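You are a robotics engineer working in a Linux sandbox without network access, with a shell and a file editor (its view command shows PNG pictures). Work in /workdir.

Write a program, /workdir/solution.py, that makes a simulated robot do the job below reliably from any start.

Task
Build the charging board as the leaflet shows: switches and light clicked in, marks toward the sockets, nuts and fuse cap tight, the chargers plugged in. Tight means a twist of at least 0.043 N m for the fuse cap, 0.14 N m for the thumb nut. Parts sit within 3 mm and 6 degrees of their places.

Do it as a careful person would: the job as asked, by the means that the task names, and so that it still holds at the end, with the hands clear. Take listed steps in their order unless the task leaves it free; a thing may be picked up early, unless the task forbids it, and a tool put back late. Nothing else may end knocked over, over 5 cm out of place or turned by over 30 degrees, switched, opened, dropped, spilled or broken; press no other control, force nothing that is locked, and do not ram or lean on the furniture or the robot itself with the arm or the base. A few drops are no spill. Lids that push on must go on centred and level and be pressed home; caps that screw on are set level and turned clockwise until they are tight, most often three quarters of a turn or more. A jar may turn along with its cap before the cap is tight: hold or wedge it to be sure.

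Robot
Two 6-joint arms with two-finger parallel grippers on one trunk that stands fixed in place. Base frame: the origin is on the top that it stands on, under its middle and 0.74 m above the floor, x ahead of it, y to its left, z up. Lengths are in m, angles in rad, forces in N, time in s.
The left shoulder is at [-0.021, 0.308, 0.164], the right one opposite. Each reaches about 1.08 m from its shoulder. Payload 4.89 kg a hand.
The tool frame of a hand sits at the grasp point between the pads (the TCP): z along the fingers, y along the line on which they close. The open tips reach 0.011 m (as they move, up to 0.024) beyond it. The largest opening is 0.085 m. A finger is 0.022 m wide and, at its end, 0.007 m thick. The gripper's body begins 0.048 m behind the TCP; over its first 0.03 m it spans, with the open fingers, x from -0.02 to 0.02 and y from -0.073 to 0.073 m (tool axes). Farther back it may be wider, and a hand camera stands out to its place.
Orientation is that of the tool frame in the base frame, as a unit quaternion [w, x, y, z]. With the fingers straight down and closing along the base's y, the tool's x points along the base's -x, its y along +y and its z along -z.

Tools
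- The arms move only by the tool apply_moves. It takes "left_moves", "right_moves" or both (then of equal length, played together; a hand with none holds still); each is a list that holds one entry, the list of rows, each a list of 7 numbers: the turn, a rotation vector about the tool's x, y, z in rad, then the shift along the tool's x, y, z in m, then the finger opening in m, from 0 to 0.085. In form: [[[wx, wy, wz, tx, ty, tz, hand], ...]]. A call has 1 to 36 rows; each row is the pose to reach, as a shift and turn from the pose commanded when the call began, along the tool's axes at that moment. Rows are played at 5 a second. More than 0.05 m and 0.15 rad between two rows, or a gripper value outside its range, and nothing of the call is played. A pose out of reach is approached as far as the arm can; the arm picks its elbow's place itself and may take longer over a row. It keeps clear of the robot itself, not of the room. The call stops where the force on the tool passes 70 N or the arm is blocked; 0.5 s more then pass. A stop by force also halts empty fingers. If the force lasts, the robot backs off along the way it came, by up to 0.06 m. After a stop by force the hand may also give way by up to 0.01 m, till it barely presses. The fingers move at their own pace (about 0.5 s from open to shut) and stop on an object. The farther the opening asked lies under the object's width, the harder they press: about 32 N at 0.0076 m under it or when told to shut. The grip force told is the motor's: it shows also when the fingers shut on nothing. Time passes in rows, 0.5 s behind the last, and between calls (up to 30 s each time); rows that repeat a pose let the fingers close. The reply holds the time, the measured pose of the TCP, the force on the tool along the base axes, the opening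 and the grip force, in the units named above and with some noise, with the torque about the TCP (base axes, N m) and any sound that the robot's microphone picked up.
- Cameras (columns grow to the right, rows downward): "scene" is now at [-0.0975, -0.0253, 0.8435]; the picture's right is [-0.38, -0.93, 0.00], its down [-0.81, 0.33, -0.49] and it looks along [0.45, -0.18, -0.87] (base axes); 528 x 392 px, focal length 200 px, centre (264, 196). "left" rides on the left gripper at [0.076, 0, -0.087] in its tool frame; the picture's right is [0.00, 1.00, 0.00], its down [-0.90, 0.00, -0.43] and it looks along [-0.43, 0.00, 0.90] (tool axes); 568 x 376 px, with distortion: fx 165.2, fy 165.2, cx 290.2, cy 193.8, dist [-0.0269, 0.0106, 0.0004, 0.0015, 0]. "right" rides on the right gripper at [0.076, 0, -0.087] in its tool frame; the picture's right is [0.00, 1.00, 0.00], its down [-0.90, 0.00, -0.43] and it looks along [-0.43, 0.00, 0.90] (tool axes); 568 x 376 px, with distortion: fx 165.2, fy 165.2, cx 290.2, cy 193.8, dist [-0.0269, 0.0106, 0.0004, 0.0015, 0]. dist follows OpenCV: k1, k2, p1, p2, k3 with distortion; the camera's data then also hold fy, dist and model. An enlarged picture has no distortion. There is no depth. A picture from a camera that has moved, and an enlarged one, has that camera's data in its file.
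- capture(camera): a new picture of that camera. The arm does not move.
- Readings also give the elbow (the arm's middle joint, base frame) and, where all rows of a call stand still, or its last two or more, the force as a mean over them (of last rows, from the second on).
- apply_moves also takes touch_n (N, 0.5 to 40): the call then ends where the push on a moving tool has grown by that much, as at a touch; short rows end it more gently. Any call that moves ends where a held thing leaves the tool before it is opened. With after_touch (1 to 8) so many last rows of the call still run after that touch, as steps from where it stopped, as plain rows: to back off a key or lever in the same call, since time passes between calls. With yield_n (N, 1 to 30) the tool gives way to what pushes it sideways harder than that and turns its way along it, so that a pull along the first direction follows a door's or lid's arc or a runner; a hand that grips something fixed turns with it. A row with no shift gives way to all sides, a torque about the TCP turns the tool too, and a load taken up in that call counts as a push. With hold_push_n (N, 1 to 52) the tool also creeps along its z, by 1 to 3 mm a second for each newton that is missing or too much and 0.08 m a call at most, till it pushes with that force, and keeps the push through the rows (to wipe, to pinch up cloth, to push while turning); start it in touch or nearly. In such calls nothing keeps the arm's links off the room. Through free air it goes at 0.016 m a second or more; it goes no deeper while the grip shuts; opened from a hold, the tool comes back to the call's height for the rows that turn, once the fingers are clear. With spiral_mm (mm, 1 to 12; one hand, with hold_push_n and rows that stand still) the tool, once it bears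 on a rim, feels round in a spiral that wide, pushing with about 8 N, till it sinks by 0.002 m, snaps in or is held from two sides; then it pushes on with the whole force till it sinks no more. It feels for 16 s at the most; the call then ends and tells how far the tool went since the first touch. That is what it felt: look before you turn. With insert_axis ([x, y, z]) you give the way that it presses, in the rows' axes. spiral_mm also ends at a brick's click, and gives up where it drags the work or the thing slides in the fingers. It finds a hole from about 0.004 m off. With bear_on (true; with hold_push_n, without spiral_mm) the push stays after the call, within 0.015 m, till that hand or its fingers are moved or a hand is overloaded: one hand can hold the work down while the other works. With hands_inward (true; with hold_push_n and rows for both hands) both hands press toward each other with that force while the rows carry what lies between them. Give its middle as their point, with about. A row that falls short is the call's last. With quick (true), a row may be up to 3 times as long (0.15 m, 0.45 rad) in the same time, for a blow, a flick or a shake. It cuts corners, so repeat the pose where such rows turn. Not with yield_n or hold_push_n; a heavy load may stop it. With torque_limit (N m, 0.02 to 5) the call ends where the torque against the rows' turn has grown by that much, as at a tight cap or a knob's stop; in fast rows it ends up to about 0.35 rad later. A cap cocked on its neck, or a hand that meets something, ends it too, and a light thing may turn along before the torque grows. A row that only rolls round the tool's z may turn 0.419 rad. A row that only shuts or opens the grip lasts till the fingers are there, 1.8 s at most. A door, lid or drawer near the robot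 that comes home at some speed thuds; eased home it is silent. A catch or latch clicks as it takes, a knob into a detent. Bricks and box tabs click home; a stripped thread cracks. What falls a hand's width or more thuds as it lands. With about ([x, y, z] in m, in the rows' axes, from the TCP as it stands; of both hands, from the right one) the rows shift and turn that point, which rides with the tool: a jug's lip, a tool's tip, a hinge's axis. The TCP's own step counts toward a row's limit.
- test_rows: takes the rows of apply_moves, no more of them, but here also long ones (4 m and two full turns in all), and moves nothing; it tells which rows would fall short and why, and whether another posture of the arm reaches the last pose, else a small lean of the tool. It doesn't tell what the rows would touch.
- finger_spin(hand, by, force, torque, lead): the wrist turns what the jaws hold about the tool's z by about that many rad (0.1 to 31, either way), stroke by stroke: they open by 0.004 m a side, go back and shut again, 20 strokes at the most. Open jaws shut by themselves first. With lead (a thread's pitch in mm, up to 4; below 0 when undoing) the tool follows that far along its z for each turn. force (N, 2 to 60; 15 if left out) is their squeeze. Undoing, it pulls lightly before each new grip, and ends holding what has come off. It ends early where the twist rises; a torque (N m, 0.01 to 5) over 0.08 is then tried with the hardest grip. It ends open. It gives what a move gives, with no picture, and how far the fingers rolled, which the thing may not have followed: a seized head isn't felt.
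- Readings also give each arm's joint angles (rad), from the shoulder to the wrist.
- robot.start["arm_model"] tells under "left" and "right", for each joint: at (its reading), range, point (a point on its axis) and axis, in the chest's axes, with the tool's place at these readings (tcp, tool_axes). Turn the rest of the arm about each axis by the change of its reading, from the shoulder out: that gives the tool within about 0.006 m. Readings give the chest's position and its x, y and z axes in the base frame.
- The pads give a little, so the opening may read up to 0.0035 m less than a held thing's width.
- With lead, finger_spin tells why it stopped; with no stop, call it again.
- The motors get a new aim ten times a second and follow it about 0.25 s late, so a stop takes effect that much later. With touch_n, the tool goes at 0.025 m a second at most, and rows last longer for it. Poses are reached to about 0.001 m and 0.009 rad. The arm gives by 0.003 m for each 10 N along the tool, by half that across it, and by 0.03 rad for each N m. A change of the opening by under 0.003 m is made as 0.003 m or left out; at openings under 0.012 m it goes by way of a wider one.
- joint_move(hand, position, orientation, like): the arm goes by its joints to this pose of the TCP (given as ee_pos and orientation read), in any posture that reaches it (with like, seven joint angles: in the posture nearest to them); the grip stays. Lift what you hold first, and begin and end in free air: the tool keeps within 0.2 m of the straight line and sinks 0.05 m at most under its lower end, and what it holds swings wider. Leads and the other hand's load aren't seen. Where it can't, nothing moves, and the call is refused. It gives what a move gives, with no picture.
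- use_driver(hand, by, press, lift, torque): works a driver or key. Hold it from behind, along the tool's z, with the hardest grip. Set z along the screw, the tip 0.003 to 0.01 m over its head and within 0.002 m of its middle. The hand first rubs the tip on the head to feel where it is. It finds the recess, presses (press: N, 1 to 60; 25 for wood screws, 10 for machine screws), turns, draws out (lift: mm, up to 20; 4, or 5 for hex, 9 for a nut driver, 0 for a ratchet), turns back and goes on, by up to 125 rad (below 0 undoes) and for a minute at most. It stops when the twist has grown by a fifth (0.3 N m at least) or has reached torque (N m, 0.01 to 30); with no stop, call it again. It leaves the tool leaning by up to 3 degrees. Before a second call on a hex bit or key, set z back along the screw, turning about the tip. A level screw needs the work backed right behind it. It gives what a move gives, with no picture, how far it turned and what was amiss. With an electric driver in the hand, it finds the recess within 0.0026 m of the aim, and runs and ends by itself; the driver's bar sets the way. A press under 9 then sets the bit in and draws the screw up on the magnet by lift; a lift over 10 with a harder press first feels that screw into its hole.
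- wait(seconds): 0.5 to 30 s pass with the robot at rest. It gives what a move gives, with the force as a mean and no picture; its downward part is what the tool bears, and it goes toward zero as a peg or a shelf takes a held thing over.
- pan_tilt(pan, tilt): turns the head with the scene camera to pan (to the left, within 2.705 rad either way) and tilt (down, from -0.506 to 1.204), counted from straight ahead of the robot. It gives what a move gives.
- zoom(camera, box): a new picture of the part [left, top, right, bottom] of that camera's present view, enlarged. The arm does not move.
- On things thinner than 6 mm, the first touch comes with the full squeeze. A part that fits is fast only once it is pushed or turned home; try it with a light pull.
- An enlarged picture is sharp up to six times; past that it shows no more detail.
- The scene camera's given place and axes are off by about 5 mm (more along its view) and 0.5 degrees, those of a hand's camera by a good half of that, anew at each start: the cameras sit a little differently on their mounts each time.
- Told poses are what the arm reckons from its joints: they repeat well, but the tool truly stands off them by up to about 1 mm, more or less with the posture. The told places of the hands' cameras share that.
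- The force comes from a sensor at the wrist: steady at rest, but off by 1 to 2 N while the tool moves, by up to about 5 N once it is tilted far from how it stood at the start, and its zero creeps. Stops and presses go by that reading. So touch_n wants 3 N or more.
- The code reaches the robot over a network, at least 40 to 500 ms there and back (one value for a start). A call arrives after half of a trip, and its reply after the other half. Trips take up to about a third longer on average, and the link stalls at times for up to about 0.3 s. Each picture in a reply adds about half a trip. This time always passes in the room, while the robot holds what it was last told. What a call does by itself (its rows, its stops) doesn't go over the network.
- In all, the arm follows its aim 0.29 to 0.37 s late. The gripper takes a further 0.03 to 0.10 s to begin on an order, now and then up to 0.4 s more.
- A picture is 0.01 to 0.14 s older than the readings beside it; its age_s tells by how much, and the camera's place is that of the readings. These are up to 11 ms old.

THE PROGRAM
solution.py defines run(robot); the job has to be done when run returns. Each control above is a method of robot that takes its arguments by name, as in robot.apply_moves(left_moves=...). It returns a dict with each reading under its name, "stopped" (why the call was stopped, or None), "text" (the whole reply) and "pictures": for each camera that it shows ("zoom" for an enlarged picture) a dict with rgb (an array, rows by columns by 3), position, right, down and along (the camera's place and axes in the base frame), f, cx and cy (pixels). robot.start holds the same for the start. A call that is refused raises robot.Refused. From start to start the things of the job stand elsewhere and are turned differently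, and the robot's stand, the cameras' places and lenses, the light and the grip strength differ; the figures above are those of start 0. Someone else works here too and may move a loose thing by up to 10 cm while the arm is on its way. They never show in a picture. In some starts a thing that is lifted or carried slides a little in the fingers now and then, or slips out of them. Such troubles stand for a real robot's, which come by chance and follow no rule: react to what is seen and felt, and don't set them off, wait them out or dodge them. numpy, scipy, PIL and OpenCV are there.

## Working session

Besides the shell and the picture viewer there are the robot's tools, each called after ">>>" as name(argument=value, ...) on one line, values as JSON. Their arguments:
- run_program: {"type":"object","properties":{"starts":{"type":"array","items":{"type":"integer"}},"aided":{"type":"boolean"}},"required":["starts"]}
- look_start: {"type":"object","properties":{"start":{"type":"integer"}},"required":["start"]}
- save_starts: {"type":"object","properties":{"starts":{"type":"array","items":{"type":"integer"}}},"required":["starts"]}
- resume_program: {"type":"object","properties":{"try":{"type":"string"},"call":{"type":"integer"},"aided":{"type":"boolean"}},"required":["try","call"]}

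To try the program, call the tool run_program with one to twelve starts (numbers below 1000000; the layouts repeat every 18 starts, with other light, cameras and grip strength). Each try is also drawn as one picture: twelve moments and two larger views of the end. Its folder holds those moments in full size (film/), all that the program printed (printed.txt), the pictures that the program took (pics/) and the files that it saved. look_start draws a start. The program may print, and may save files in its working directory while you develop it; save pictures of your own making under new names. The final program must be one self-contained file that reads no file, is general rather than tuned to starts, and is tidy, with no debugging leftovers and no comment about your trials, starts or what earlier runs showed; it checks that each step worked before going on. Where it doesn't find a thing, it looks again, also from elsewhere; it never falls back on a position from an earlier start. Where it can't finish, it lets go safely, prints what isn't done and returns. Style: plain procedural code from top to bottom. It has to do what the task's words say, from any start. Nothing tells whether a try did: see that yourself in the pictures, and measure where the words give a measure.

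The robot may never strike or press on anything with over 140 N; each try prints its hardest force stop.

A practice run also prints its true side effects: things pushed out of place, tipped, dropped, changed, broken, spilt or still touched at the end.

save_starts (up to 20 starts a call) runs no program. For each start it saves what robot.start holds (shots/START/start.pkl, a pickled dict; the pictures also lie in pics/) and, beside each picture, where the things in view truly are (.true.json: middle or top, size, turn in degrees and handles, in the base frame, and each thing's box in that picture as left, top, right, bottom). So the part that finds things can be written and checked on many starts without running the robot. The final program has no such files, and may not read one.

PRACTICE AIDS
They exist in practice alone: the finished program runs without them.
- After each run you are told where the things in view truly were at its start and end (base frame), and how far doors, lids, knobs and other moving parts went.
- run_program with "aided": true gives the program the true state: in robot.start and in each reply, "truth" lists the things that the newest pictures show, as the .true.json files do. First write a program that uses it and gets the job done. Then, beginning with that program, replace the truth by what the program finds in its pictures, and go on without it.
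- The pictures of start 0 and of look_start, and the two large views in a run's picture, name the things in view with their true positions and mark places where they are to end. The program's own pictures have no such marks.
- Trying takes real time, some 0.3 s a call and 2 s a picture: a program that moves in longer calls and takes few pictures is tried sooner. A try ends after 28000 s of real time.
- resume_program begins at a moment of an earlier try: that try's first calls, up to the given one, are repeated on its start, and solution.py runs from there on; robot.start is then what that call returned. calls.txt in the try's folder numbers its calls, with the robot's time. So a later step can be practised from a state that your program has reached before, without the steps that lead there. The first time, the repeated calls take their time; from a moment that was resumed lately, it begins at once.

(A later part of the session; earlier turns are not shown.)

```bash
cd /workdir && cat src/55_finding.py src/60_survey.py
```

```text
# ---------------------------------------------------------------- finding things by their colours

def tones(rgb, grey):
    """Lightness, warmth and greenness of colours, counted from the table's grey."""
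    r, g, b = np.moveaxis(np.log((np.asarray(rgb, np.float32) + 12) / (np.asarray(grey, np.float32) + 12)), -1, 0)
    return np.stack([(r + g + b) / 3, (r - b) / 2, g - (r + b) / 2], axis=-1)


def pixels_at(image, pixels, outside=0):
    pixels = pixels.astype(np.float32)
    return cv2.remap(image, pixels[..., 0], pixels[..., 1], cv2.INTER_LINEAR, borderValue=outside)


def grid(columns, rows):
    return np.stack(np.meshgrid(columns, rows), axis=-1)


def expected(picture, things, pixels):
    """The colours that these things would give the pixels, and the heights at which they would."""
    eye = view(picture)[:3, 3]
    share, colours = cast(things, eye, unproject(picture, pixels.reshape(-1, 2)))
    return colours.reshape(pixels.shape[:-1]), eye[2] * (1 - np.minimum(share, 1)).reshape(pixels.shape[:-1])


def even_out(picture):
    """Give a picture its tones, freed of the light's strength and colour."""
    height, width = picture["rgb"].shape[:2]
    pixels = grid(np.arange(4, width, 8), np.arange(4, height, 8))
    colours = expected(picture, state["things"], pixels)[0]
    greys = np.log((pixels_at(cv2.blur(picture["rgb"].astype(np.float32), (5, 5)), pixels) + 12) / (PALETTE[colours] + 12))
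    usable = (pixels_at(picture["robot"], pixels) > 8.9) & (inside_table(unproject(picture, pixels)) > 0)
    trust = usable * np.select([colours == GREY, colours == WHITE, colours == BROWN], [1, 0.1, 0.03]) + 1e-6
    x, y = np.moveaxis(pixels / width - 0.5, -1, 0)
    terms = np.stack([1 + 0 * x, x, y, x * x, x * y, y * y], axis=-1)
    field = np.median(greys[trust >= np.sort(trust, axis=None)[-150]], axis=0)
    for tolerance in (0.3, 0.2, 0.15):
        weighted = terms * (trust / (1 + np.sum(((greys - field) / tolerance) ** 2, axis=2)) ** 3)[..., None]
        stiffness = np.diag([0, 1, 1, 1, 1, 1]) * (0.001 * weighted[..., 0].sum() + 0.2)
        field = terms @ np.linalg.solve(np.tensordot(weighted, terms, ((0, 1), (0, 1))) + stiffness, np.tensordot(weighted, greys, ((0, 1), (0, 1))))
    picture["tones"] = tones(picture["rgb"], cv2.resize(np.exp(field) * (PALETTE[GREY] + 12) - 12, (width, height)))


def likeness(seen, close):
    """How well tones answer to each colour of the palette, from 0 down to -4.

    Close to the hand, its shade may darken them more, and black may glint.
    """
    hues, light = tones(PALETTE, PALETTE[GREY])[:, 1:], seen[..., :1]
    darkest, lightest = DARKEST - 0.3 * close, LIGHTEST + 0.4 * close * (np.arange(len(PALETTE)) == BLACK)
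    off = (seen[..., None, 1:] - hues) / (0.03 + 0.25 * np.abs(hues) + 0.03 * np.clip(-light, 0, 2)[..., None])
    return -np.minimum(np.maximum(darkest - light, 0) / 0.28 + (np.maximum(light - lightest, 0) / 0.17) ** 2
                       + np.sum(off ** 2, axis=-1) / 2, 4)


def gains(picture, pixels, step, things, height):
    """At each of these pixels, step apart: how much better each colour would explain it than the things do.

    Also the height at which the things show there, which is infinite where the robot hides the view.
    What is sought is at most of this height.
    """
    if "tones" not in picture:
        even_out(picture)
    fits = likeness(pixels_at(cv2.blur(picture["tones"], (int(step) | 1,) * 2), pixels), picture["camera"] != "scene")
    colours, heights = expected(picture, things, pixels)
    gain = fits - np.take_along_axis(fits, colours[..., None], axis=2)
    gain *= np.where((colours != GREY)[..., None] & (gain > 0), 0.4, 1)
    over_table = np.maximum(inside_table(unproject(picture, pixels)), inside_table(unproject(picture, pixels, height))) > -0.01
    heights[pixels_at(picture["robot"], pixels) < 8.9] = np.inf
    return (np.where(over_table[..., None], gain, -0.5) * (heights < height + 0.02)[..., None]).astype(np.float32), heights


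def grain(image, faint):
    """The direction of an image's edges, as vectors of twice the angle; about one long where the step is over faint."""
    gx, gy = (cv2.Sobel(image, cv2.CV_32F, *order) / 8 for order in ((1, 0), (0, 1)))
    field = np.stack([np.sum(gx * gx - gy * gy, axis=2), np.sum(2 * gx * gy, axis=2)], axis=-1)
    return field / (np.linalg.norm(field, axis=2, keepdims=True) + faint ** 2)


def sharp_edges(picture, pixels, step):
    """The grain of the picture at these pixels, step apart, without the soft edges of shadows."""
    if "grain" not in picture:
        root = picture["root"]
        picture["grain"] = grain(root, 0.2) * np.linalg.norm(grain(root - cv2.GaussianBlur(root, (0, 0), 2), 0.15), axis=2, keepdims=True)
    field = pixels_at(cv2.blur(picture["grain"], (int(2 * step) | 1,) * 2), pixels) * max(step, 1.5) * 0.8
    return np.float32(field / np.maximum(np.linalg.norm(field, axis=2, keepdims=True), 1))


def slid_to(picture, thing, pixel):
    """The thing slid on its level till its middle shows at the pixel."""
    middle = middle_of(thing)
    return dict(thing, T=shift(*unproject(picture, pixel, middle[2]) - middle) @ thing["T"])


def odds(thing):
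    """How likely it is for a thing to rest as it does."""
    kind, up, raised_up = thing["kind"], thing["T"][2, :3], outline(thing)[:, 2].min() > 0.005
    if up[2] > 0.5:
        return (1 if raised_up else 0.4) if kind in CHARGERS else (0.6 if raised_up else 1)
    if up[2] < -0.5:
        return 0.3
    return (1 if kind in LYING and (kind in ROUND or up[0] > 0.5) else 0.7) * (0.6 if raised_up else 1)


def locate(picture, pixel, guesses, span, others, cells=14):
    """The guesses, each slid to where it explains the picture best within span of the pixel; the best comes first.

    A guess's score grows with its gain, its area and the edges that it meets; its fill is the mean gain,
    and seen the share of it that is in view.
    """
    guesses = [slid_to(picture, guess, pixel) for guess in guesses]
    scale = picture["f"] / np.linalg.norm(middle_of(guesses[0]) - view(picture)[:3, 3])
    extents = [np.abs(project(picture, outline(guess)) - pixel).max() for guess in guesses]
    step = max(max(extents) / cells, 1.0)
    play_ = int(span * scale / step + 0.5)
    steps = np.arange(-cells - play_, cells + play_ + 1) * step
    pixels = pixel + grid(steps, steps)
    top = max(outline(guess)[:, 2].max() for guess in guesses)
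    gain, fronts = gains(picture, pixels, step, others, top)
    seen = fronts < top + 0.02
    edges = sharp_edges(picture, pixels, step) * seen[..., None]
    results = []
    for guess, extent in zip(guesses, extents):
        spare = max(cells - int(extent / step) - 1, 0)
        wide, narrow = (slice(k, len(steps) - k) for k in (spare, spare + play_))
        colours, heights = expected(picture, [guess], pixels[narrow, narrow])
        scores = np.zeros((2 * play_ + 1,) * 2, np.float32)
        for colour in set(np.unique(colours)) - {GREY}:
            scores += cv2.matchTemplate(gain[wide, wide, colour], np.float32(colours == colour), cv2.TM_CCORR)
        due = grain(np.sqrt(PALETTE[colours]), 0.5)
        met = cv2.matchTemplate(edges[wide, wide], due, cv2.TM_CCORR)
        owed = cv2.matchTemplate(np.float32(seen[wide, wide]), np.linalg.norm(due, axis=2), cv2.TM_CCORR)
        sharpness = np.maximum(met, 1) ** 2 / (owed + 5)
        row, column = np.unravel_index((np.maximum(scores, 0) * sharpness).argmax(), scores.shape)
        window = np.s_[spare + row:spare + row + len(colours), spare + column:spare + column + len(colours)]
        shown = (colours != GREY) & (heights > fronts[window] - 0.004)
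        total = np.take_along_axis(gain[window], colours[..., None], axis=2)[shown].sum()
        results.append(dict(slid_to(picture, guess, pixel + (np.array([column, row]) - play_) * step),
                            score=max(total + 0.3 * shown.sum(), 0) * sharpness[row, column] * (step / scale) ** 3 * odds(guess),
                            fill=total / max(shown.sum(), 1), seen=shown.sum() / max(np.sum(colours != GREY), 1)))
    return sorted(results, key=lambda result: -result["score"])


def rested(kind, T, top=0.0):
    """The pose T lowered or raised till the thing rests at the height top."""
    return raised(T, top + FEET * (kind == "base") - carry(T, MODELS[kind]["hull"])[:, 2].min())


def guesses_for(kind, top=0.0):
    """The ways in which such a thing may rest on a top of this height."""
    lies = [np.eye(4), spin(EY, PI), spin(EY, -PI / 2), spin(EX, PI / 2), spin(EY, PI / 2), spin(EX, -PI / 2)]
    lies = lies[:(0 if top else 1) if kind in FURNITURE else 3 if kind in ROUND else 6 if kind in CHARGERS else 4]
    lies = [rested(kind, T, top) for T in (lies[2:] if kind == "fuse" else lies)]
    if kind in CHARGERS:
        lies[0] = shift(0, 0, top) if top == RACK_TOP else rested(kind, spin(EX, 0.2), top)
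    yaws = np.linspace(0, 2 * PI, 48 if kind in LARGE else 16, endpoint=False)
    return [{"kind": kind, "T": spin(EZ, yaw) @ T} for T in lies for yaw in (yaws[:1] if kind in ROUND and abs(T[2, 2]) > 0.9 else yaws)]


def twins(thing):
    """The poses in which a thing would show about the same outline."""
    kind, T = thing["kind"], thing["T"]
    if kind in ROUND:
        turns = [np.eye(4), spin(EY, PI)]
    else:
        quarters = (0,) if kind in ("leaflet", "rack", "stand") else (0, 2) if kind in LARGE + ("small switch",) else range(4)
        turns = [spin(EZ, k * PI / 2) for k in quarters]
    about, lowest = pose(MODELS[kind]["boxes"][0][0][:3, 3] if kind in CHARGERS else MODELS[kind]["middle"]), outline(thing)[:, 2].min()
    lowest -= FEET * (kind == "base")
    poses = [T @ about @ change for change in turns]
    if kind in ("base", "cover"):
        poses = [P @ shift(x, 0, 0) for P in poses for x in (0, -0.06, 0.06)]
    if kind in CHARGERS and abs(T[2, 2]) < 0.5:
        poses = [nudged(P, (0, 0, 0, 0, 0, k * PI / 2)) for P in poses for k in range(4)]
    return [rested(kind, P @ inverse(about), lowest) for P in poses]


def pin_down(picture, guesses, error, others):
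    """Fit each guess to the picture's edges, and give the one that the picture bears out best.

    The scene camera's distance is not known well, so large things may seem to lie higher or lower in its picture.
    """
    results = []
    for guess in guesses:
        trial, give = dict(guess), 0.01 * (picture["camera"] == "scene" and guess["kind"] in LARGE)
        fit([picture], [(trial, np.diag([0.01, 0.01, give, 0, 0, 0.2]))], error, others)
        level = dict(trial, T=raised(trial["T"], guess["T"][2, 3] - trial["T"][2, 3]))
        results.append(dict(locate(picture, project(picture, middle_of(trial)), [level], 0, others, 30)[0], support=support(picture, trial, others)))
    return max(results, key=lambda result: result["score"] * (result["support"] ** 3 + 0.001))


def identify(picture, pixel, guesses, span, others, likely=()):
    """What lies at the pixel, and how, if it is one of the guesses or one of the likely things as it is; else None."""
    short = {}
    for found in locate(picture, pixel, guesses, span, others):
        if found["fill"] > 0.3 and found["seen"] > 0.25:
            short.setdefault((found["kind"], round(found["T"][2, 2]), round(found["T"][2, 3] / 0.015)), found)
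    finer = list(likely)
    for found in list(short.values())[:4]:
        near = [dict(found, T=nudged(found["T"], (0, 0, 0, 0, 0, yaw))) for yaw in np.linspace(-0.2, 0.2, 7)]
        finer.append(locate(picture, project(picture, middle_of(found)), near, 0.15 * MODELS[found["kind"]]["radius"], others, 20)[0])
    if not finer:
        return None
    found = pin_down(picture, finer, 0.08 * MODELS[finer[0]["kind"]]["radius"] + 0.001, others)
    alike = [locate(picture, project(picture, middle_of(twin)), [twin], 0.005, others, 20)[0]
             for twin in (dict(found, T=T) for T in twins(found))]
    found = pin_down(picture, [found] + sorted(alike, key=lambda twin: -twin["score"])[:4], 0.002, others)
    inside = placed(found["T"][None], load_balls(found["kind"], np.eye(4)))
    roomy = box_gaps(inside, boxes_of(others) + MAST)[0] > -0.008 and inside_table(middle_of(found)) > 0.01
    if found["kind"] == "leaflet":
        needed = 0.2 if found["fill"] > 2.2 else 1.0
    elif picture["camera"] == "scene":
        needed = 0.85 + max(0.8 - found["fill"], 0) + refuted(found)
    else:
        needed = 0.95 + 0.4 * max(0.6 - found["fill"], 0)
    return found if roomy and found["support"] > needed - 0.3 * found["seen"] else None


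def refuted(thing):
    """Whether a close look has shown that no such thing is at this place."""
    return any(gone["kind"] == thing["kind"] and np.linalg.norm((middle_of(gone) - middle_of(thing))[:2]) < 0.015 for gone in state["gone"])


def of_kind(kind):
    return [thing for thing in state["things"] if thing["kind"] == kind]


def forget(thing):
    state["things"] = [o for o in all_but(thing) if o.get("on") is not thing]


def discover(picture, kinds, tries):
    """Explain what is new in the picture by such things of these kinds as are missing."""
    size = max(MODELS[kind]["radius"] for kind in kinds)
    step = max(size / 16 * picture["f"] / view(picture)[2, 3], 2)
    pixels = grid(*(np.arange(0, n, step) for n in picture["rgb"].shape[1::-1]))
    fresh = np.ones(pixels.shape[:2], np.uint8)
    gain = None
    while tries:
        missing = [kind for kind in kinds if len(of_kind(kind)) < COUNTS[kind]]
        if not missing:
            return
        if gain is None:
            gain = gains(picture, pixels, step, state["things"], max(MODELS[kind]["hull"][:, 2].max() for kind in kinds))[0]
        colours = [colour for kind in missing for colour in MODELS[kind]["colours"][:1 if kind in LARGE else None]]
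        news = cv2.GaussianBlur(gain[..., colours].max(2, initial=0), (0, 0), 5 if kinds[0] in LARGE else 2) * fresh
        row, column = np.unravel_index(news.argmax(), news.shape)
        if news.max() < 0.5:
            return
        pixel = pixels[row, column]
        guesses = [guess for top in tops_at(picture, pixel) for kind in missing for guess in guesses_for(kind, top)]
        found = identify(picture, pixel, guesses, 0.7 * size, state["things"])
        if found:
            state["things"].append(found)
            gain = None
        else:
            patches = cv2.connectedComponents(np.uint8(news > 0.6 * news.max()))[1]
            fresh[cv2.dilate(np.uint8(patches == patches[row, column]), np.ones((7, 7))) > 0] = 0
            tries -= 1


def tops_at(picture, pixel):
    """The heights of the tops on which something may rest that shows at this pixel."""
    covered = any("on" in cover for cover in of_kind("cover"))
    tops = [0.0]
    for kind, top in (("base", BASE_TOP + COVER_TOP * covered), ("rack", RACK_TOP), ("cover", COVER_TOP), ("stand", STAND_TOP)):
        for thing in of_kind(kind):
            point = carry(inverse(thing["T"]), unproject(picture, pixel, top + 0.015))
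            if "on" not in thing and np.all(np.abs(point[:2]) < MODELS[kind]["hull"][:, :2].max(0) + 0.5 * top):
                tops.append(top)
    return tops


# ---------------------------------------------------------------- the table, seen from above

def find_table(picture):
    """Note the outline of the grey top that the robot stands on, and the wall where there is one."""
    ground = np.stack(np.meshgrid(np.arange(-0.8, 1.4, 0.005), np.arange(-1.3, 1.3, 0.005), 0.0), axis=-1)[:, :, 0]
    pixels = project(picture, ground)
    seen = pixels_at(picture["robot"], pixels) > 8.9
    colours = pixels_at(cv2.GaussianBlur(picture["rgb"].astype(np.float32), (0, 0), 1.2), pixels)
    near = seen & (np.linalg.norm(ground, axis=2) < 0.25)
    light, warmth, green = np.moveaxis(tones(colours, np.median(colours[near], axis=0)), -1, 0)
    even = cv2.morphologyEx(light, cv2.MORPH_GRADIENT, np.ones((5, 5))) < 0.15
    grey = even & seen & (np.abs(warmth) < 0.05) & (np.abs(green) < 0.04) & (np.abs(light) < 0.6)
    grey = cv2.morphologyEx(grey.astype(np.uint8), cv2.MORPH_OPEN, np.ones((7, 7)))
    _, patches, sizes, _ = cv2.connectedComponentsWithStats(grey)
    top = ground[(grey > 0) & (sizes[patches, cv2.CC_STAT_AREA] > 400)]
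    wall = ground[even & seen & (green > 0.09) & (np.linalg.norm(ground, axis=2) < 1.4)]
    if len(wall) > 2000:
        angles, distances = np.radians(np.arange(0, 360, 0.5)), np.arange(0, 1.5, 0.004)
        wrong = [np.searchsorted(np.sort(wall[::5] @ n), distances) - np.searchsorted(np.sort(top[::5] @ n), distances)
                 for n in np.stack([np.cos(angles), np.sin(angles), 0 * angles], axis=1)]
        i, j = np.unravel_index(cv2.GaussianBlur(np.array(wrong, float), (0, 0), 2).argmin(), np.shape(wrong))
        state["room"] = [(spin(EZ, angles[i]) @ shift(distances[j] + 0.5, 0, 0), np.array([0.5, 3, 3]), 0.0)]
        top = top[top @ turn(EZ * angles[i])[:, 0] < distances[j]]
    middle, size, angle = cv2.minAreaRect(top[:, :2].astype(np.float32))
    state["table"] = (shift(*middle, 0) @ spin(EZ, np.radians(angle)), np.array(size) / 2)


def inside_table(points):
    """How far each point lies inside that part of the table which the arms reach."""
    frame, half = state["table"]
    return np.minimum(np.min(half - np.abs(carry(inverse(frame), points)[..., :2]), axis=-1),
                      0.95 - np.hypot(points[..., 0] - FOOT[0], np.abs(points[..., 1]) + FOOT[1]))


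def table_spots(step, margin):
    """Points all over the table."""
    spots = np.stack(np.meshgrid(np.arange(-0.3, 1.1, step), np.arange(-1.2, 1.2, step), 0.0), axis=-1).reshape(-1, 3)
    return spots[inside_table(spots) > margin]


def clear_view(eye):
    """Move the arms to where they hide least of the table from the scene camera."""
    spots = table_spots(0.04, 0.02)
    ways = (spots - eye) / np.linalg.norm(spots - eye, axis=1, keepdims=True)
    worth = np.exp(-np.sum((spots - spots.mean(0)) ** 2, axis=1) / 0.3)
    for hand in HANDS:
        choices = perches(hand)
        balls = link_balls(whole_arm(hand, choices)) - (*eye, 0)
        hidden = np.sum(balls[..., :3] ** 2, axis=2)[..., None] - (balls[..., :3] @ ways.T) ** 2 < (balls[..., 3:] + 0.01) ** 2
        costs = hidden.any(1) @ worth + 0.15 * effort(choices, posture(hand)) ** 2
        perch(hand, choices[np.argsort(costs)])


def overview(times=3):
    """The whole table in one fine picture, pieced together from enlarged views of the scene camera."""
    middle = table_spots(0.05, 0).mean(0) - state["eye"]["scene"]
    call("pan_tilt", pan=float(np.arctan2(middle[1], middle[0])), tilt=1.2)
    clear_view(state["eye"]["scene"])
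    raw = call("capture", camera="scene")["pictures"]["scene"]
    wide = prepare("scene", raw)
    find_table(wide)
    size = np.array(raw["rgb"].shape[1::-1])
    spots = table_spots(0.02, 0)
    pixels = np.clip(project(wide, np.vstack([spots, spots + 0.05 * EZ])), 0, size)
    coarse = cv2.resize(raw["rgb"], None, fx=times, fy=times, interpolation=cv2.INTER_CUBIC).astype(np.float32)
    fine, tile = coarse.copy(), size // times
    for top in np.arange(pixels[:, 1].min(), pixels[:, 1].max(), tile[1] - 2):
        band = pixels[(pixels[:, 1] >= top) & (pixels[:, 1] <= top + tile[1]), 0]
        for left in np.arange(band.min(), band.max(), tile[0] - 2):
            corner = np.minimum((left, top), size - tile).astype(int)
            part = call("zoom", camera="scene", box=[*corner.tolist(), *(corner + tile).tolist()])["pictures"]["zoom"]
            scale = times * raw["f"] / part["f"]
            warp = np.array([[scale, 0, times * raw["cx"] - scale * part["cx"]], [0, scale, times * raw["cy"] - scale * part["cy"]]])
            warp[:, 2] += (scale - 1) / 2
            patch_ = cv2.warpAffine(np.dstack([part["rgb"], np.ones(part["rgb"].shape[:2])]).astype(np.float32), warp, tuple(size * times))
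            covered = patch_[..., 3] > 0.999
            fine[covered] = patch_[covered, :3] * np.median((coarse[covered] + 1) / (patch_[covered, :3] + 1), axis=0)
    return prepare("scene", dict(raw, rgb=fine, f=times * raw["f"], cx=times * raw["cx"], cy=times * raw["cy"]))


def find_missing(picture, tries):
    """Add what a wide picture shows of the things that are not known yet."""
    for kind in LARGE:
        picture.pop("tones", None)
        discover(picture, [kind], 3)
    picture.pop("tones", None)
    discover(picture, [kind for kind in COUNTS if kind not in LARGE + ("fuse",)], tries)
    for stand in of_kind("stand")[:not of_kind("fuse")]:
        fuse = {"kind": "fuse", "T": raised(stand["T"], 0.004), "on": stand}
        if not refuted(fuse) if picture["camera"] == "scene" else support(picture, fuse, state["things"]) > 0.7:
            state["things"].append(fuse)
    discover(picture, ["fuse"], 4)


def update_from(picture):
    """Bring the list of things up to date with the picture of the whole table."""
    for base in of_kind("base"):
        follow_up(picture, base, 0.003, 0.12, 0.6)
    for thing in list(state["things"]):
        if "on" not in thing and thing["kind"] not in ("leaflet", "base") and in_view(picture, thing) > 0.5:
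            trial = dict(thing)
            fit([picture], [(trial, flat())], 0.003, all_but(thing))
            if support(picture, trial, all_but(thing)) < 0.5:
                forget(thing)
    find_missing(picture, 14)


def hidden(points):
    """Which of these points the last overview did not show."""
    return pixels_at(state["overview"]["robot"], project(state["overview"], points)[None])[0] < 8.9


def survey():
    """Look over the whole table with the scene camera; while something is missing, hidden spots count as taken."""
    state["overview"] = overview()
    update_from(state["overview"])
    state["cruise"] = CRUISE if of_kind("leaflet") else 0.3
    spots = table_spots(0.04, 0.07)
    state["taken"] = list(spots[hidden(spots)]) if len(state["things"]) < sum(COUNTS.values()) else []


def begin(robot):
    state.update(robot=robot, reply={}, tool={}, eye={}, mount={}, things=[], held={}, room=[], cruise=0.3, adjusted=[], busy=None,
                 barred={hand: [] for hand in HANDS}, lost=[], gone=[], taken=[])
    note_reply(robot.start)
    for camera, raw in robot.start["pictures"].items():
        state["mount"][camera] = np.eye(4)
        state["eye"][camera] = raw["position"] if camera == "scene" else inverse(tool(camera)) @ told_view(raw)
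    state["opening"] = {hand: gap(hand) for hand in HANDS}
    find_table(prepare("scene", robot.start["pictures"]["scene"]))
```

```bash
cd /workdir && cat src/65_looking.py src/70_planning.py
```

```text
# ---------------------------------------------------------------- looking closely

DOWN = spin(EY, PI)


def board():
    return of_kind("base")[0]


def pointing(point, distance, leans):
    """Tool poses that point down at a place from this distance, leaning by these angles."""
    turns = np.arange(12) * PI / 6
    return np.array([pose(point) @ spin(EZ, a) @ spin(EY, lean) @ DOWN @ spin(EZ, b) @ shift(0, 0, -distance)
                     for lean in leans for a in turns for b in (turns[::3] if lean else [0])])


def viewpoints(hand, point, distance, leans):
    """Those of them at which a hand can stand freely, and their postures."""
    tools = pointing(point, distance, leans)
    gaps = transit_slack(hand, postures(hand, tools), hand_balls(WIDEST), boxes_of(state["things"]), stump(other(hand)))
    return tools[gaps > 0.001], postures(hand, tools[gaps > 0.001])


def reconcile(pictures, top):
    """Shift the board, and the camera on its mount, till the pictures agree on where the board is."""
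    camera, terms, offsets = pictures[0]["camera"], [np.diag([0.01, 0.01, 0.3, 0.3, 0.3])], [np.zeros(5)]
    for picture in pictures:
        T = view(picture)
        ray = middle_of(top) - T[:3, 3]
        terms.append(np.hstack([np.eye(2), np.outer(ray[:2] / ray[2], T[2, :3]) - T[:2, :3]]))
        offsets.append((scan(picture, top, flat(0.04, 0.03), 0.003, parts_on(top)) - top["T"])[:2, 3])
    change = np.linalg.lstsq(np.vstack(terms), np.concatenate(offsets), rcond=None)[0]
    place(top, shift(*change[:2], 0) @ top["T"])
    state["mount"][camera] = state["mount"][camera] @ pose(change[2:])
    for error in (0.012, 0.008, 0.004):
        fit(pictures, [(top, flat())], error, state["things"], mount=0.003)


def adjust_camera(hand):
    """Find how a hand's camera truly sits on its mount, from several views of the board."""
    top, pictures, taken = board(), [], []
    for x, lean in ((-0.12, 0.0), (0.12, 0.45), (0.0, 0.45), (-0.12, 0.45)):
        tools, stances = viewpoints(hand, carry(top["T"], (x, 0, 0.02)), 0.16, (lean, 0.6))
        if len(tools):
            novelty = [min([apart(T, before)[1] for before in taken] + [1.6]) for T in tools]
            taken.append(tools[np.argmin(effort(stances, posture(hand)) - 3 * np.array(novelty) - 3 * (-tools[:, 2, 2] > 0.85))])
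            travel(hand, taken[-1])
            pictures.append(take(hand, outline(top, 0.02)))
    if len(pictures) < 2:
        raise RuntimeError(f"the {hand} hand cannot look at the board")
    before = top["T"]
    reconcile(pictures, top)
    if min(support(picture, top, state["things"]) for picture in pictures) < 0.7:
        place(top, before)
        state["mount"][hand] = np.eye(4)
        raise RuntimeError("the views of the board do not agree")
    state["adjusted"].append(hand)
    if len(state["adjusted"]) == 1 and apart(top["T"], before)[0] < 0.025:
        adjust_scene(top["T"] @ inverse(before))


def adjust_scene(change):
    """Set the scene camera right, and all that it showed, now that the base has been shifted to its true place."""
    picture, base = state["overview"], board()
    state["mount"]["scene"] = inverse(picture["told"]) @ change @ view(picture)
    rest = [thing for thing in all_but(base) if "on" not in thing]
    for thing in rest:
        place(thing, change @ thing["T"])
    fit([picture], [(base, flat(0, 0))] + [(thing, flat()) for thing in rest if thing["kind"] != "leaflet"], 0.003, state["things"], mount=0.003)


def wide_view(hand):
    return take(hand, carry(tool(hand) @ state["eye"][hand], [(-1, -1, 0.1), (1, 1, 0.1)]))


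def follow_up(picture, thing, error, slide=0.03, swing=0.15):
    """Fit a large thing to a picture, from error off or else from slide and swing off; tells whether the picture bears it out."""
    before = thing["T"]
    for far in (False, True):
        if far:
            error = max(error, slide / 20)
            place(thing, scan(picture, thing, flat(slide, swing), error / 2, state["things"]))
        fit([picture], [(thing, flat())], error, state["things"])
        if support(picture, thing, state["things"]) > 0.5 + 0.1 * far:
            return True
        place(thing, before)
    return False


def inspect(hand, thing):
    """Look at a loose thing from where the hand is, and note how it truly lies; gives the picture, or None if it is not there."""
    picture = take(hand, outline(thing, 0.04))
    others = all_but(thing, *parts_on(thing))
    for neighbour in others:
        if "on" not in neighbour and neighbour["kind"] != "leaflet" and in_view(picture, neighbour) > 0.4:
            before = neighbour["T"]
            fit([picture], [(neighbour, flat(0.003, 0.03))], 0.003, state["things"])
            if support(picture, neighbour, state["things"]) < 0.75:
                place(neighbour, before)
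    pixel = project(picture, middle_of(thing))
    guesses = [guess for top in tops_at(picture, pixel) for guess in guesses_for(thing["kind"], top)]
    likely = dict(thing, T=scan(picture, thing, flat(0.012, 0.15), 0.002, others))
    found = identify(picture, pixel, guesses, 0.02, others, [likely])
    if found:
        place(thing, found["T"])
    return found and picture


def loose(kind):
    """The known things of a kind that are not on the board."""
    return [thing for thing in of_kind(kind) if thing.get("on", thing)["kind"] != "base" or kind == "base"]


def best_view(point, distance):
    """The hand that is best placed to look at a place, and its pose for that."""
    views = [(effort(stance, posture(hand)) + 5 * T[2, 2] + 10 * (hand not in state["adjusted"]), hand, T) for hand in HANDS
             for T, stance in zip(*viewpoints(hand, point, distance, (0, 0.5)))]
    if not views:
        raise RuntimeError("no hand gets a view of the place")
    return min(views, key=lambda choice: choice[0])[1:]


def go_and_look(point):
    """Bring a hand's camera over a place, and note what is new there."""
    hand, goal = best_view(point, 0.16)
    state["opening"][hand] = WIDEST
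    travel(hand, goal)
    find_missing(wide_view(hand), 6)


def lose(thing):
    """Strike a thing off the list, and keep in mind where to look for it."""
    state["lost"].append(thing)
    forget(thing)


def search(kind):
    """Look for all that was lost where it was lost; and if no loose thing of this kind is known, over the whole table,
    then closely from place to place. Tells whether one is known."""
    while state["lost"]:
        thing = state["lost"].pop()
        if len(of_kind(thing["kind"])) < COUNTS[thing["kind"]]:
            attempt(go_and_look, middle_of(thing) * (1, 1, 0))
    for _ in range(2):
        if not loose(kind):
            attempt(survey)
    if not loose(kind) and "overview" in state:
        spots = table_spots(0.16, 0.05)
        middle = np.mean([thing["T"][:3, 3] for thing in state["things"]] or spots, axis=0)
        for point in spots[np.argsort(np.linalg.norm(spots - middle, axis=1) - 0.25 * hidden(spots))][:24]:
            if not loose(kind):
                attempt(go_and_look, point)
    return bool(loose(kind))


# ---------------------------------------------------------------- choosing grips
# A move tells the hand, the grip (the thing's pose in the tool frame), the width pinched, the opening before that,
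# the tool's pose for picking, and the pose (relative to the carrier, if any) in which the thing is to end.

# What the fingers pinch to shift a thing (mm): its widths along x and y, and from where to where along its z.
BODY = {"socket": (50, 50, 1, 18), "main switch": (34, 38, 1, 29), "small switch": (22, 38, 1, 29),
        "pilot light": (13.7, 13.7, 1, 31), "thumb nut": (22, 22, 7, 17), "fuse": (5.5, 5.5, 0, 25),
        "fuse cap": (24, 24, 1, 17), "white charger": (42, 44, 4, 30), "black charger": (42, 44, 4, 30)}
# What they pinch to fit it: the widths along x and y, and where the finger tips may end, the best place first.
HEAD = {"socket": (44.1, 44.1, [(0, 0, 20.5)]), "main switch": (34, 38, [(0, 0, 21)]), "small switch": (22, 38, [(0, 0, 21)]),
        "pilot light": (0, 13.7, [(0, 0, 22)]), "cover": (0, 12, [(0, -4.5, 10.6), (25, -4.5, 10.6)]),
        "thumb nut": (0, 22, [(0, 0, 10.5)]), "fuse": (0, 5.5, [(0, 0, 12)]), "fuse cap": (0, 24, [(0, 0, 7)]),
        **dict.fromkeys(CHARGERS, (42, 44, [(0, 0, 12), (0, 0, 18)]))}
# What is screwed on: its pitch (mm), how far the hand follows it each turn (mm), and the twist (N m) that it gets.
THREADS = {"thumb nut": (1.0, 0.5, 0.2), "fuse cap": (2.0, 2.0, 0.07)}
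RELEASE = 0.005
FINGER_ROOM = 0.002


def grip_on(across, toward, tip, width):
    """The grip whose fingers close along across, point toward, and end at tip, all in the thing's frame."""
    return inverse(pose(tip - toward * tip_reach(width), np.column_stack([np.cross(across, toward), across, toward])))


def same_poses(kind, T):
    """The poses in which a thing cannot be told from how it is; a round one that lies gets a level y axis."""
    if kind not in ROUND:
        return [T]
    if abs(T[2, 2]) > 0.7:
        return [T @ spin(EZ, k * PI / 6) for k in range(12)]
    return [T @ spin(EZ, np.arctan2(T[2, 1], T[2, 0]))]


def hand_room(hand, tools, opening, boxes, wary=0.006):
    """The slack of the hand at each of these poses, and on its way straight down to them."""
    tools, gaps = np.array(tools), np.ones(len(tools))
    for height in (0, 0.04, 0.09):
        left = gaps > 0
        stances = postures(hand, raised(tools[left], height))
        gaps[left] = np.minimum(gaps[left], slack(hand, stances, hand_balls(opening), boxes, stump(other(hand)), FINGER_ROOM, wary))
    return gaps


def discomfort(gaps):
    """What it costs to have only so much slack."""
    return 1000 * np.maximum(0.003 - gaps, 0)


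def picks(thing, hand, grip, width, T):
    """The ways in which a hand can take a thing with this grip."""
    tools = np.array([start @ inverse(grip) for start in T])
    boxes = boxes_of(state["things"] if "real" not in thing else all_but(thing["real"]))
    for play_, penalty in ((0.016, 0), (0.009, 2)):
        gaps = hand_room(hand, tools, width + play_, boxes, 0.0)
        if gaps.max() > 0:
            return [{"hand": hand, "grip": grip, "width": width, "opening": width + play_, "pick": pick,
                     "cost": penalty + discomfort(room) + 0.7 * effort(posture(hand), stance) + 3 * (hand != state["busy"])}
                    for pick, stance, room in zip(tools, postures(hand, tools), gaps) if room > 0]
    return []


def seatings(kind, seat, leans):
    """The hands, grips and seats with which such a thing can be fitted from above, the fingers leaning by one of these angles."""
    *widths, tips = HEAD[kind]
    seats, boxes = np.array(same_poses(kind, seat)), boxes_of(all_but(*loose(kind)))
    results = []
    for hand, lean in product(HANDS, leans):
        for across, width in zip((EX, EY, -EX, -EY), MM * np.array(widths * 2)):
            for tip in tips if width and (kind not in ROUND or across[1] > 0) else ():
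                grip = grip_on(across, turn(across * lean) @ -EZ, MM * np.array(tip) + 0.01 * abs(lean) * EZ, width)
                tools = board()["T"] @ seats @ inverse(grip)
                gaps = hand_room(hand, tools, width + RELEASE, boxes)
                if gaps.max() > 0:
                    results.append((hand, grip, width, seats[gaps > 0], postures(hand, tools[gaps > 0]), discomfort(gaps[gaps > 0])))
                    break
    return results


def final_move(thing, ways):
    """The best move that takes a thing from where it stands to its seat, or None."""
    moves = []
    for hand, grip, width, seats, stances, costs in ways if thing["T"][2, 2] > 0.95 else ():
        for move in picks(thing, hand, grip, width, same_poses(thing["kind"], thing["T"])):
            total = costs + effort(stances, postures(hand, move["pick"])) + 0.5 * np.abs(stances[:, 5]) + 8 * stances[:, 1]
            moves.append(dict(move, final=True, carrier=board(), target=seats[total.argmin()], cost=move["cost"] + total.min()))
    return min(moves, key=lambda move: move["cost"], default=None)


def pinch_point(kind, across, toward, ups, depth):
    """Where the finger tips best end on a thing, and the share of it that they cover.

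    The thing rests with each of ups upward, and the fingers keep within depth of its top.
    Fingers that lean only to get at it keep to their own side of it.
    """
    wide_x, wide_y, low, high = np.array(BODY[kind]) * MM
    side, half = np.cross(across, EZ), 0.0 if kind in ROUND else (wide_y if across[0] else wide_x) / 2 - 0.002
    face = grid(np.linspace(-half, half, 9), np.linspace(low, high, 15)).reshape(-1, 2) @ [side, EZ]
    tips = grid(np.arange(-0.025, 0.0251, MM), np.arange(low - 0.01, high + 0.01, MM)).reshape(-1, 2) @ [side, EZ]
    edge = np.cross(across, toward)
    for up in ups:
        floor = max((MODELS[kind]["points"][0] @ up).min(), (MODELS[kind]["hull"] @ up).max() - depth)
        tips = tips[tips @ up - 0.011 * abs(edge @ up) > floor + FINGER_ROOM + 0.0006]
    if not len(tips):
        return None, 0.0
    offsets = face - tips[:, None]
    covered = (np.abs(offsets @ edge) < 0.0105) & (offsets @ toward < -0.0005) & (offsets @ toward > -0.026)
    centres = covered @ face / np.maximum(covered.sum(1), 1)[:, None]
    wanted = face.mean(0) - 0.025 * (toward - ups[0] * (ups[0] @ toward)) * (ups[0] @ ups[1] > 0.5)
    merit = covered.mean(1) - 5 * np.linalg.norm(centres - wanted, axis=1) - np.abs((centres - tips) @ edge)
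    return tips[merit.argmax()], covered[merit.argmax()].mean()


def resting_places(thing, rest):
    """Free places where a thing can be set down, turned as rest is: the carrier, if any, and the poses relative to it."""
    kind, real = thing["kind"], thing.get("real", thing)
    turned = np.array([spin(EZ, k * PI / 8) @ rest for k in range(16)])
    if kind in CHARGERS and rest[2, 2] > 0.9:
        if not of_kind("rack"):
            return None, np.zeros((0, 4, 4))
        pins = np.vstack(MODELS[kind]["points"][-3:]) @ turned[:, 1, :3].T
        turned[:, 1, 3] = -(pins.max(0) + pins.min(0)) / 2
        carrier, spots = of_kind("rack")[0], np.array([(x, 0, RACK_TOP) for x in np.arange(-0.1, 0.101, 0.02)])
        world, needed = carry(carrier["T"], spots), 0.008
    else:
        turned = np.array([rested(kind, T) for T in turned])
        carrier, spots, needed = None, table_spots(0.04, 0.07), 0.025
        world = spots
    balls = np.column_stack([world + 0.015 * EZ, np.full(len(world), MODELS[kind]["radius"] * 0.85)])
    free = box_gaps(balls[:, None], boxes_of(all_but(real, carrier)) + MAST) > needed
    for point in state["taken"]:
        free &= np.linalg.norm((world - point)[:, :2], axis=1) > 0.05
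    return carrier, np.array([pose(spot_) @ T for spot_ in spots[free] for T in turned]).reshape(-1, 4, 4)


def pinches(kind, up, upright):
    """The grips that shift a thing which has this side up: with each its width, how the thing will then lie, and a cost."""
    for across, width in zip((EX, EY, -EX, -EY), MM * np.array(BODY[kind][:2] * 2)):
        if abs(across @ up) > 0.3 or (kind in ROUND and up[2] > 0.7 and across[1] <= 0):
            continue
        for then in (EZ,) if upright else (EZ, np.cross(across, EZ), np.cross(EZ, across)):
            if then @ up > 0.5:
                styles = [(0, 1), (0.5, 1), (-0.5, 1), (0.8, 1), (-0.8, 1), (0, 0.012)]
            else:
                styles = [(lean, 1) for lean in (0, 0.13, -0.13, 0.26, -0.26) if then @ up > -0.5]
            for lean, depth in styles:
                toward = turn(across * lean) @ -(up + then)
                toward -= across * (across @ toward)
                toward /= np.linalg.norm(toward)
                tip, cover = pinch_point(kind, across, toward, (up, then), depth)
                if cover > 0.14:
                    rest = pose(rotation=np.array([np.cross(across, then), across, then]))
                    yield grip_on(across, toward, tip, width), width, rest, 2 * abs(lean) - 6 * cover


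def shifting_moves(thing, goal, upright):
    """Moves that set a thing down elsewhere, if so asked only upright, the best first."""
    starts, boxes = same_poses(thing["kind"], thing["T"]), boxes_of(all_but(thing.get("real", thing)))
    moves = []
    for (grip, width, rest, cost), hand in product(pinches(thing["kind"], starts[0][2, :3], upright), HANDS):
        for move in sorted(picks(thing, hand, grip, width, starts), key=lambda move: move["cost"])[:1]:
            carrier, targets = resting_places(thing, rest)
            tools = (carrier["T"] if carrier else np.eye(4)) @ targets @ inverse(grip)
            stances = postures(hand, tools)
            to_foot = np.hypot(tools[:, 0, 3] - FOOT[0], np.abs(tools[:, 1, 3]) + FOOT[1])
            to_mast = np.hypot(np.maximum(tools[:, 0, 3], 0), tools[:, 1, 3])
            costs = (move["cost"] + cost + effort(stances, postures(hand, move["pick"]))
                     + 5 * np.linalg.norm(tools[:, :2, 3] - goal[:2, 3], axis=1) + 60 * np.maximum(0.28 - np.minimum(to_foot, to_mast + 0.08), 0))
            order = np.argsort(costs)
            order = order[arm(hand, stances[order])[2]]
            order = order[spread_out(len(order), 150, 10)]
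            moves += [dict(move, final=False, carrier=carrier, target=targets[k], cost=costs[k] + discomfort(room))
                      for k, room in zip(order, hand_room(hand, tools[order], width + 0.012, boxes)) if room > 0]
    return sorted(moves, key=lambda move: move["cost"])


def spread_out(length, count, dense):
    """About so many places in a list of this length, the first ones close together."""
    return np.unique(np.geomspace(dense, length + dense, count, endpoint=False).astype(int) - dense)[:length]


def end_pose(move):
    return move["carrier"]["T"] @ move["target"] if move["carrier"] else move["target"]


def plan(thing, seat):
    """The first move of the shortest way to bring a thing to its seat on the board, or None."""
    def first_move(thing_, stops):
        if not stops:
            return final_move(thing_, ways)
        moves = shifting_moves(thing_, board()["T"] @ seat, stops == 1)
        for k in spread_out(len(moves), 30 if stops == 1 else 6, 1):
            if first_move({"kind": kind, "T": end_pose(moves[k]), "real": thing}, stops - 1):
                return moves[k]
        return None

    kind, ways = thing["kind"], []
    for leans in [(0,)] + [(0.15, -0.15), (0.3, -0.3)] * (kind not in THREADS and kind != "cover"):
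        if not ways or (kind == "fuse" and "on" in thing):
            ways = seatings(kind, seat, leans)
            move = final_move(thing, ways)
            if move:
                return move
    return (first_move(thing, 1) or first_move(thing, 2)) if ways and kind in BODY else None
```

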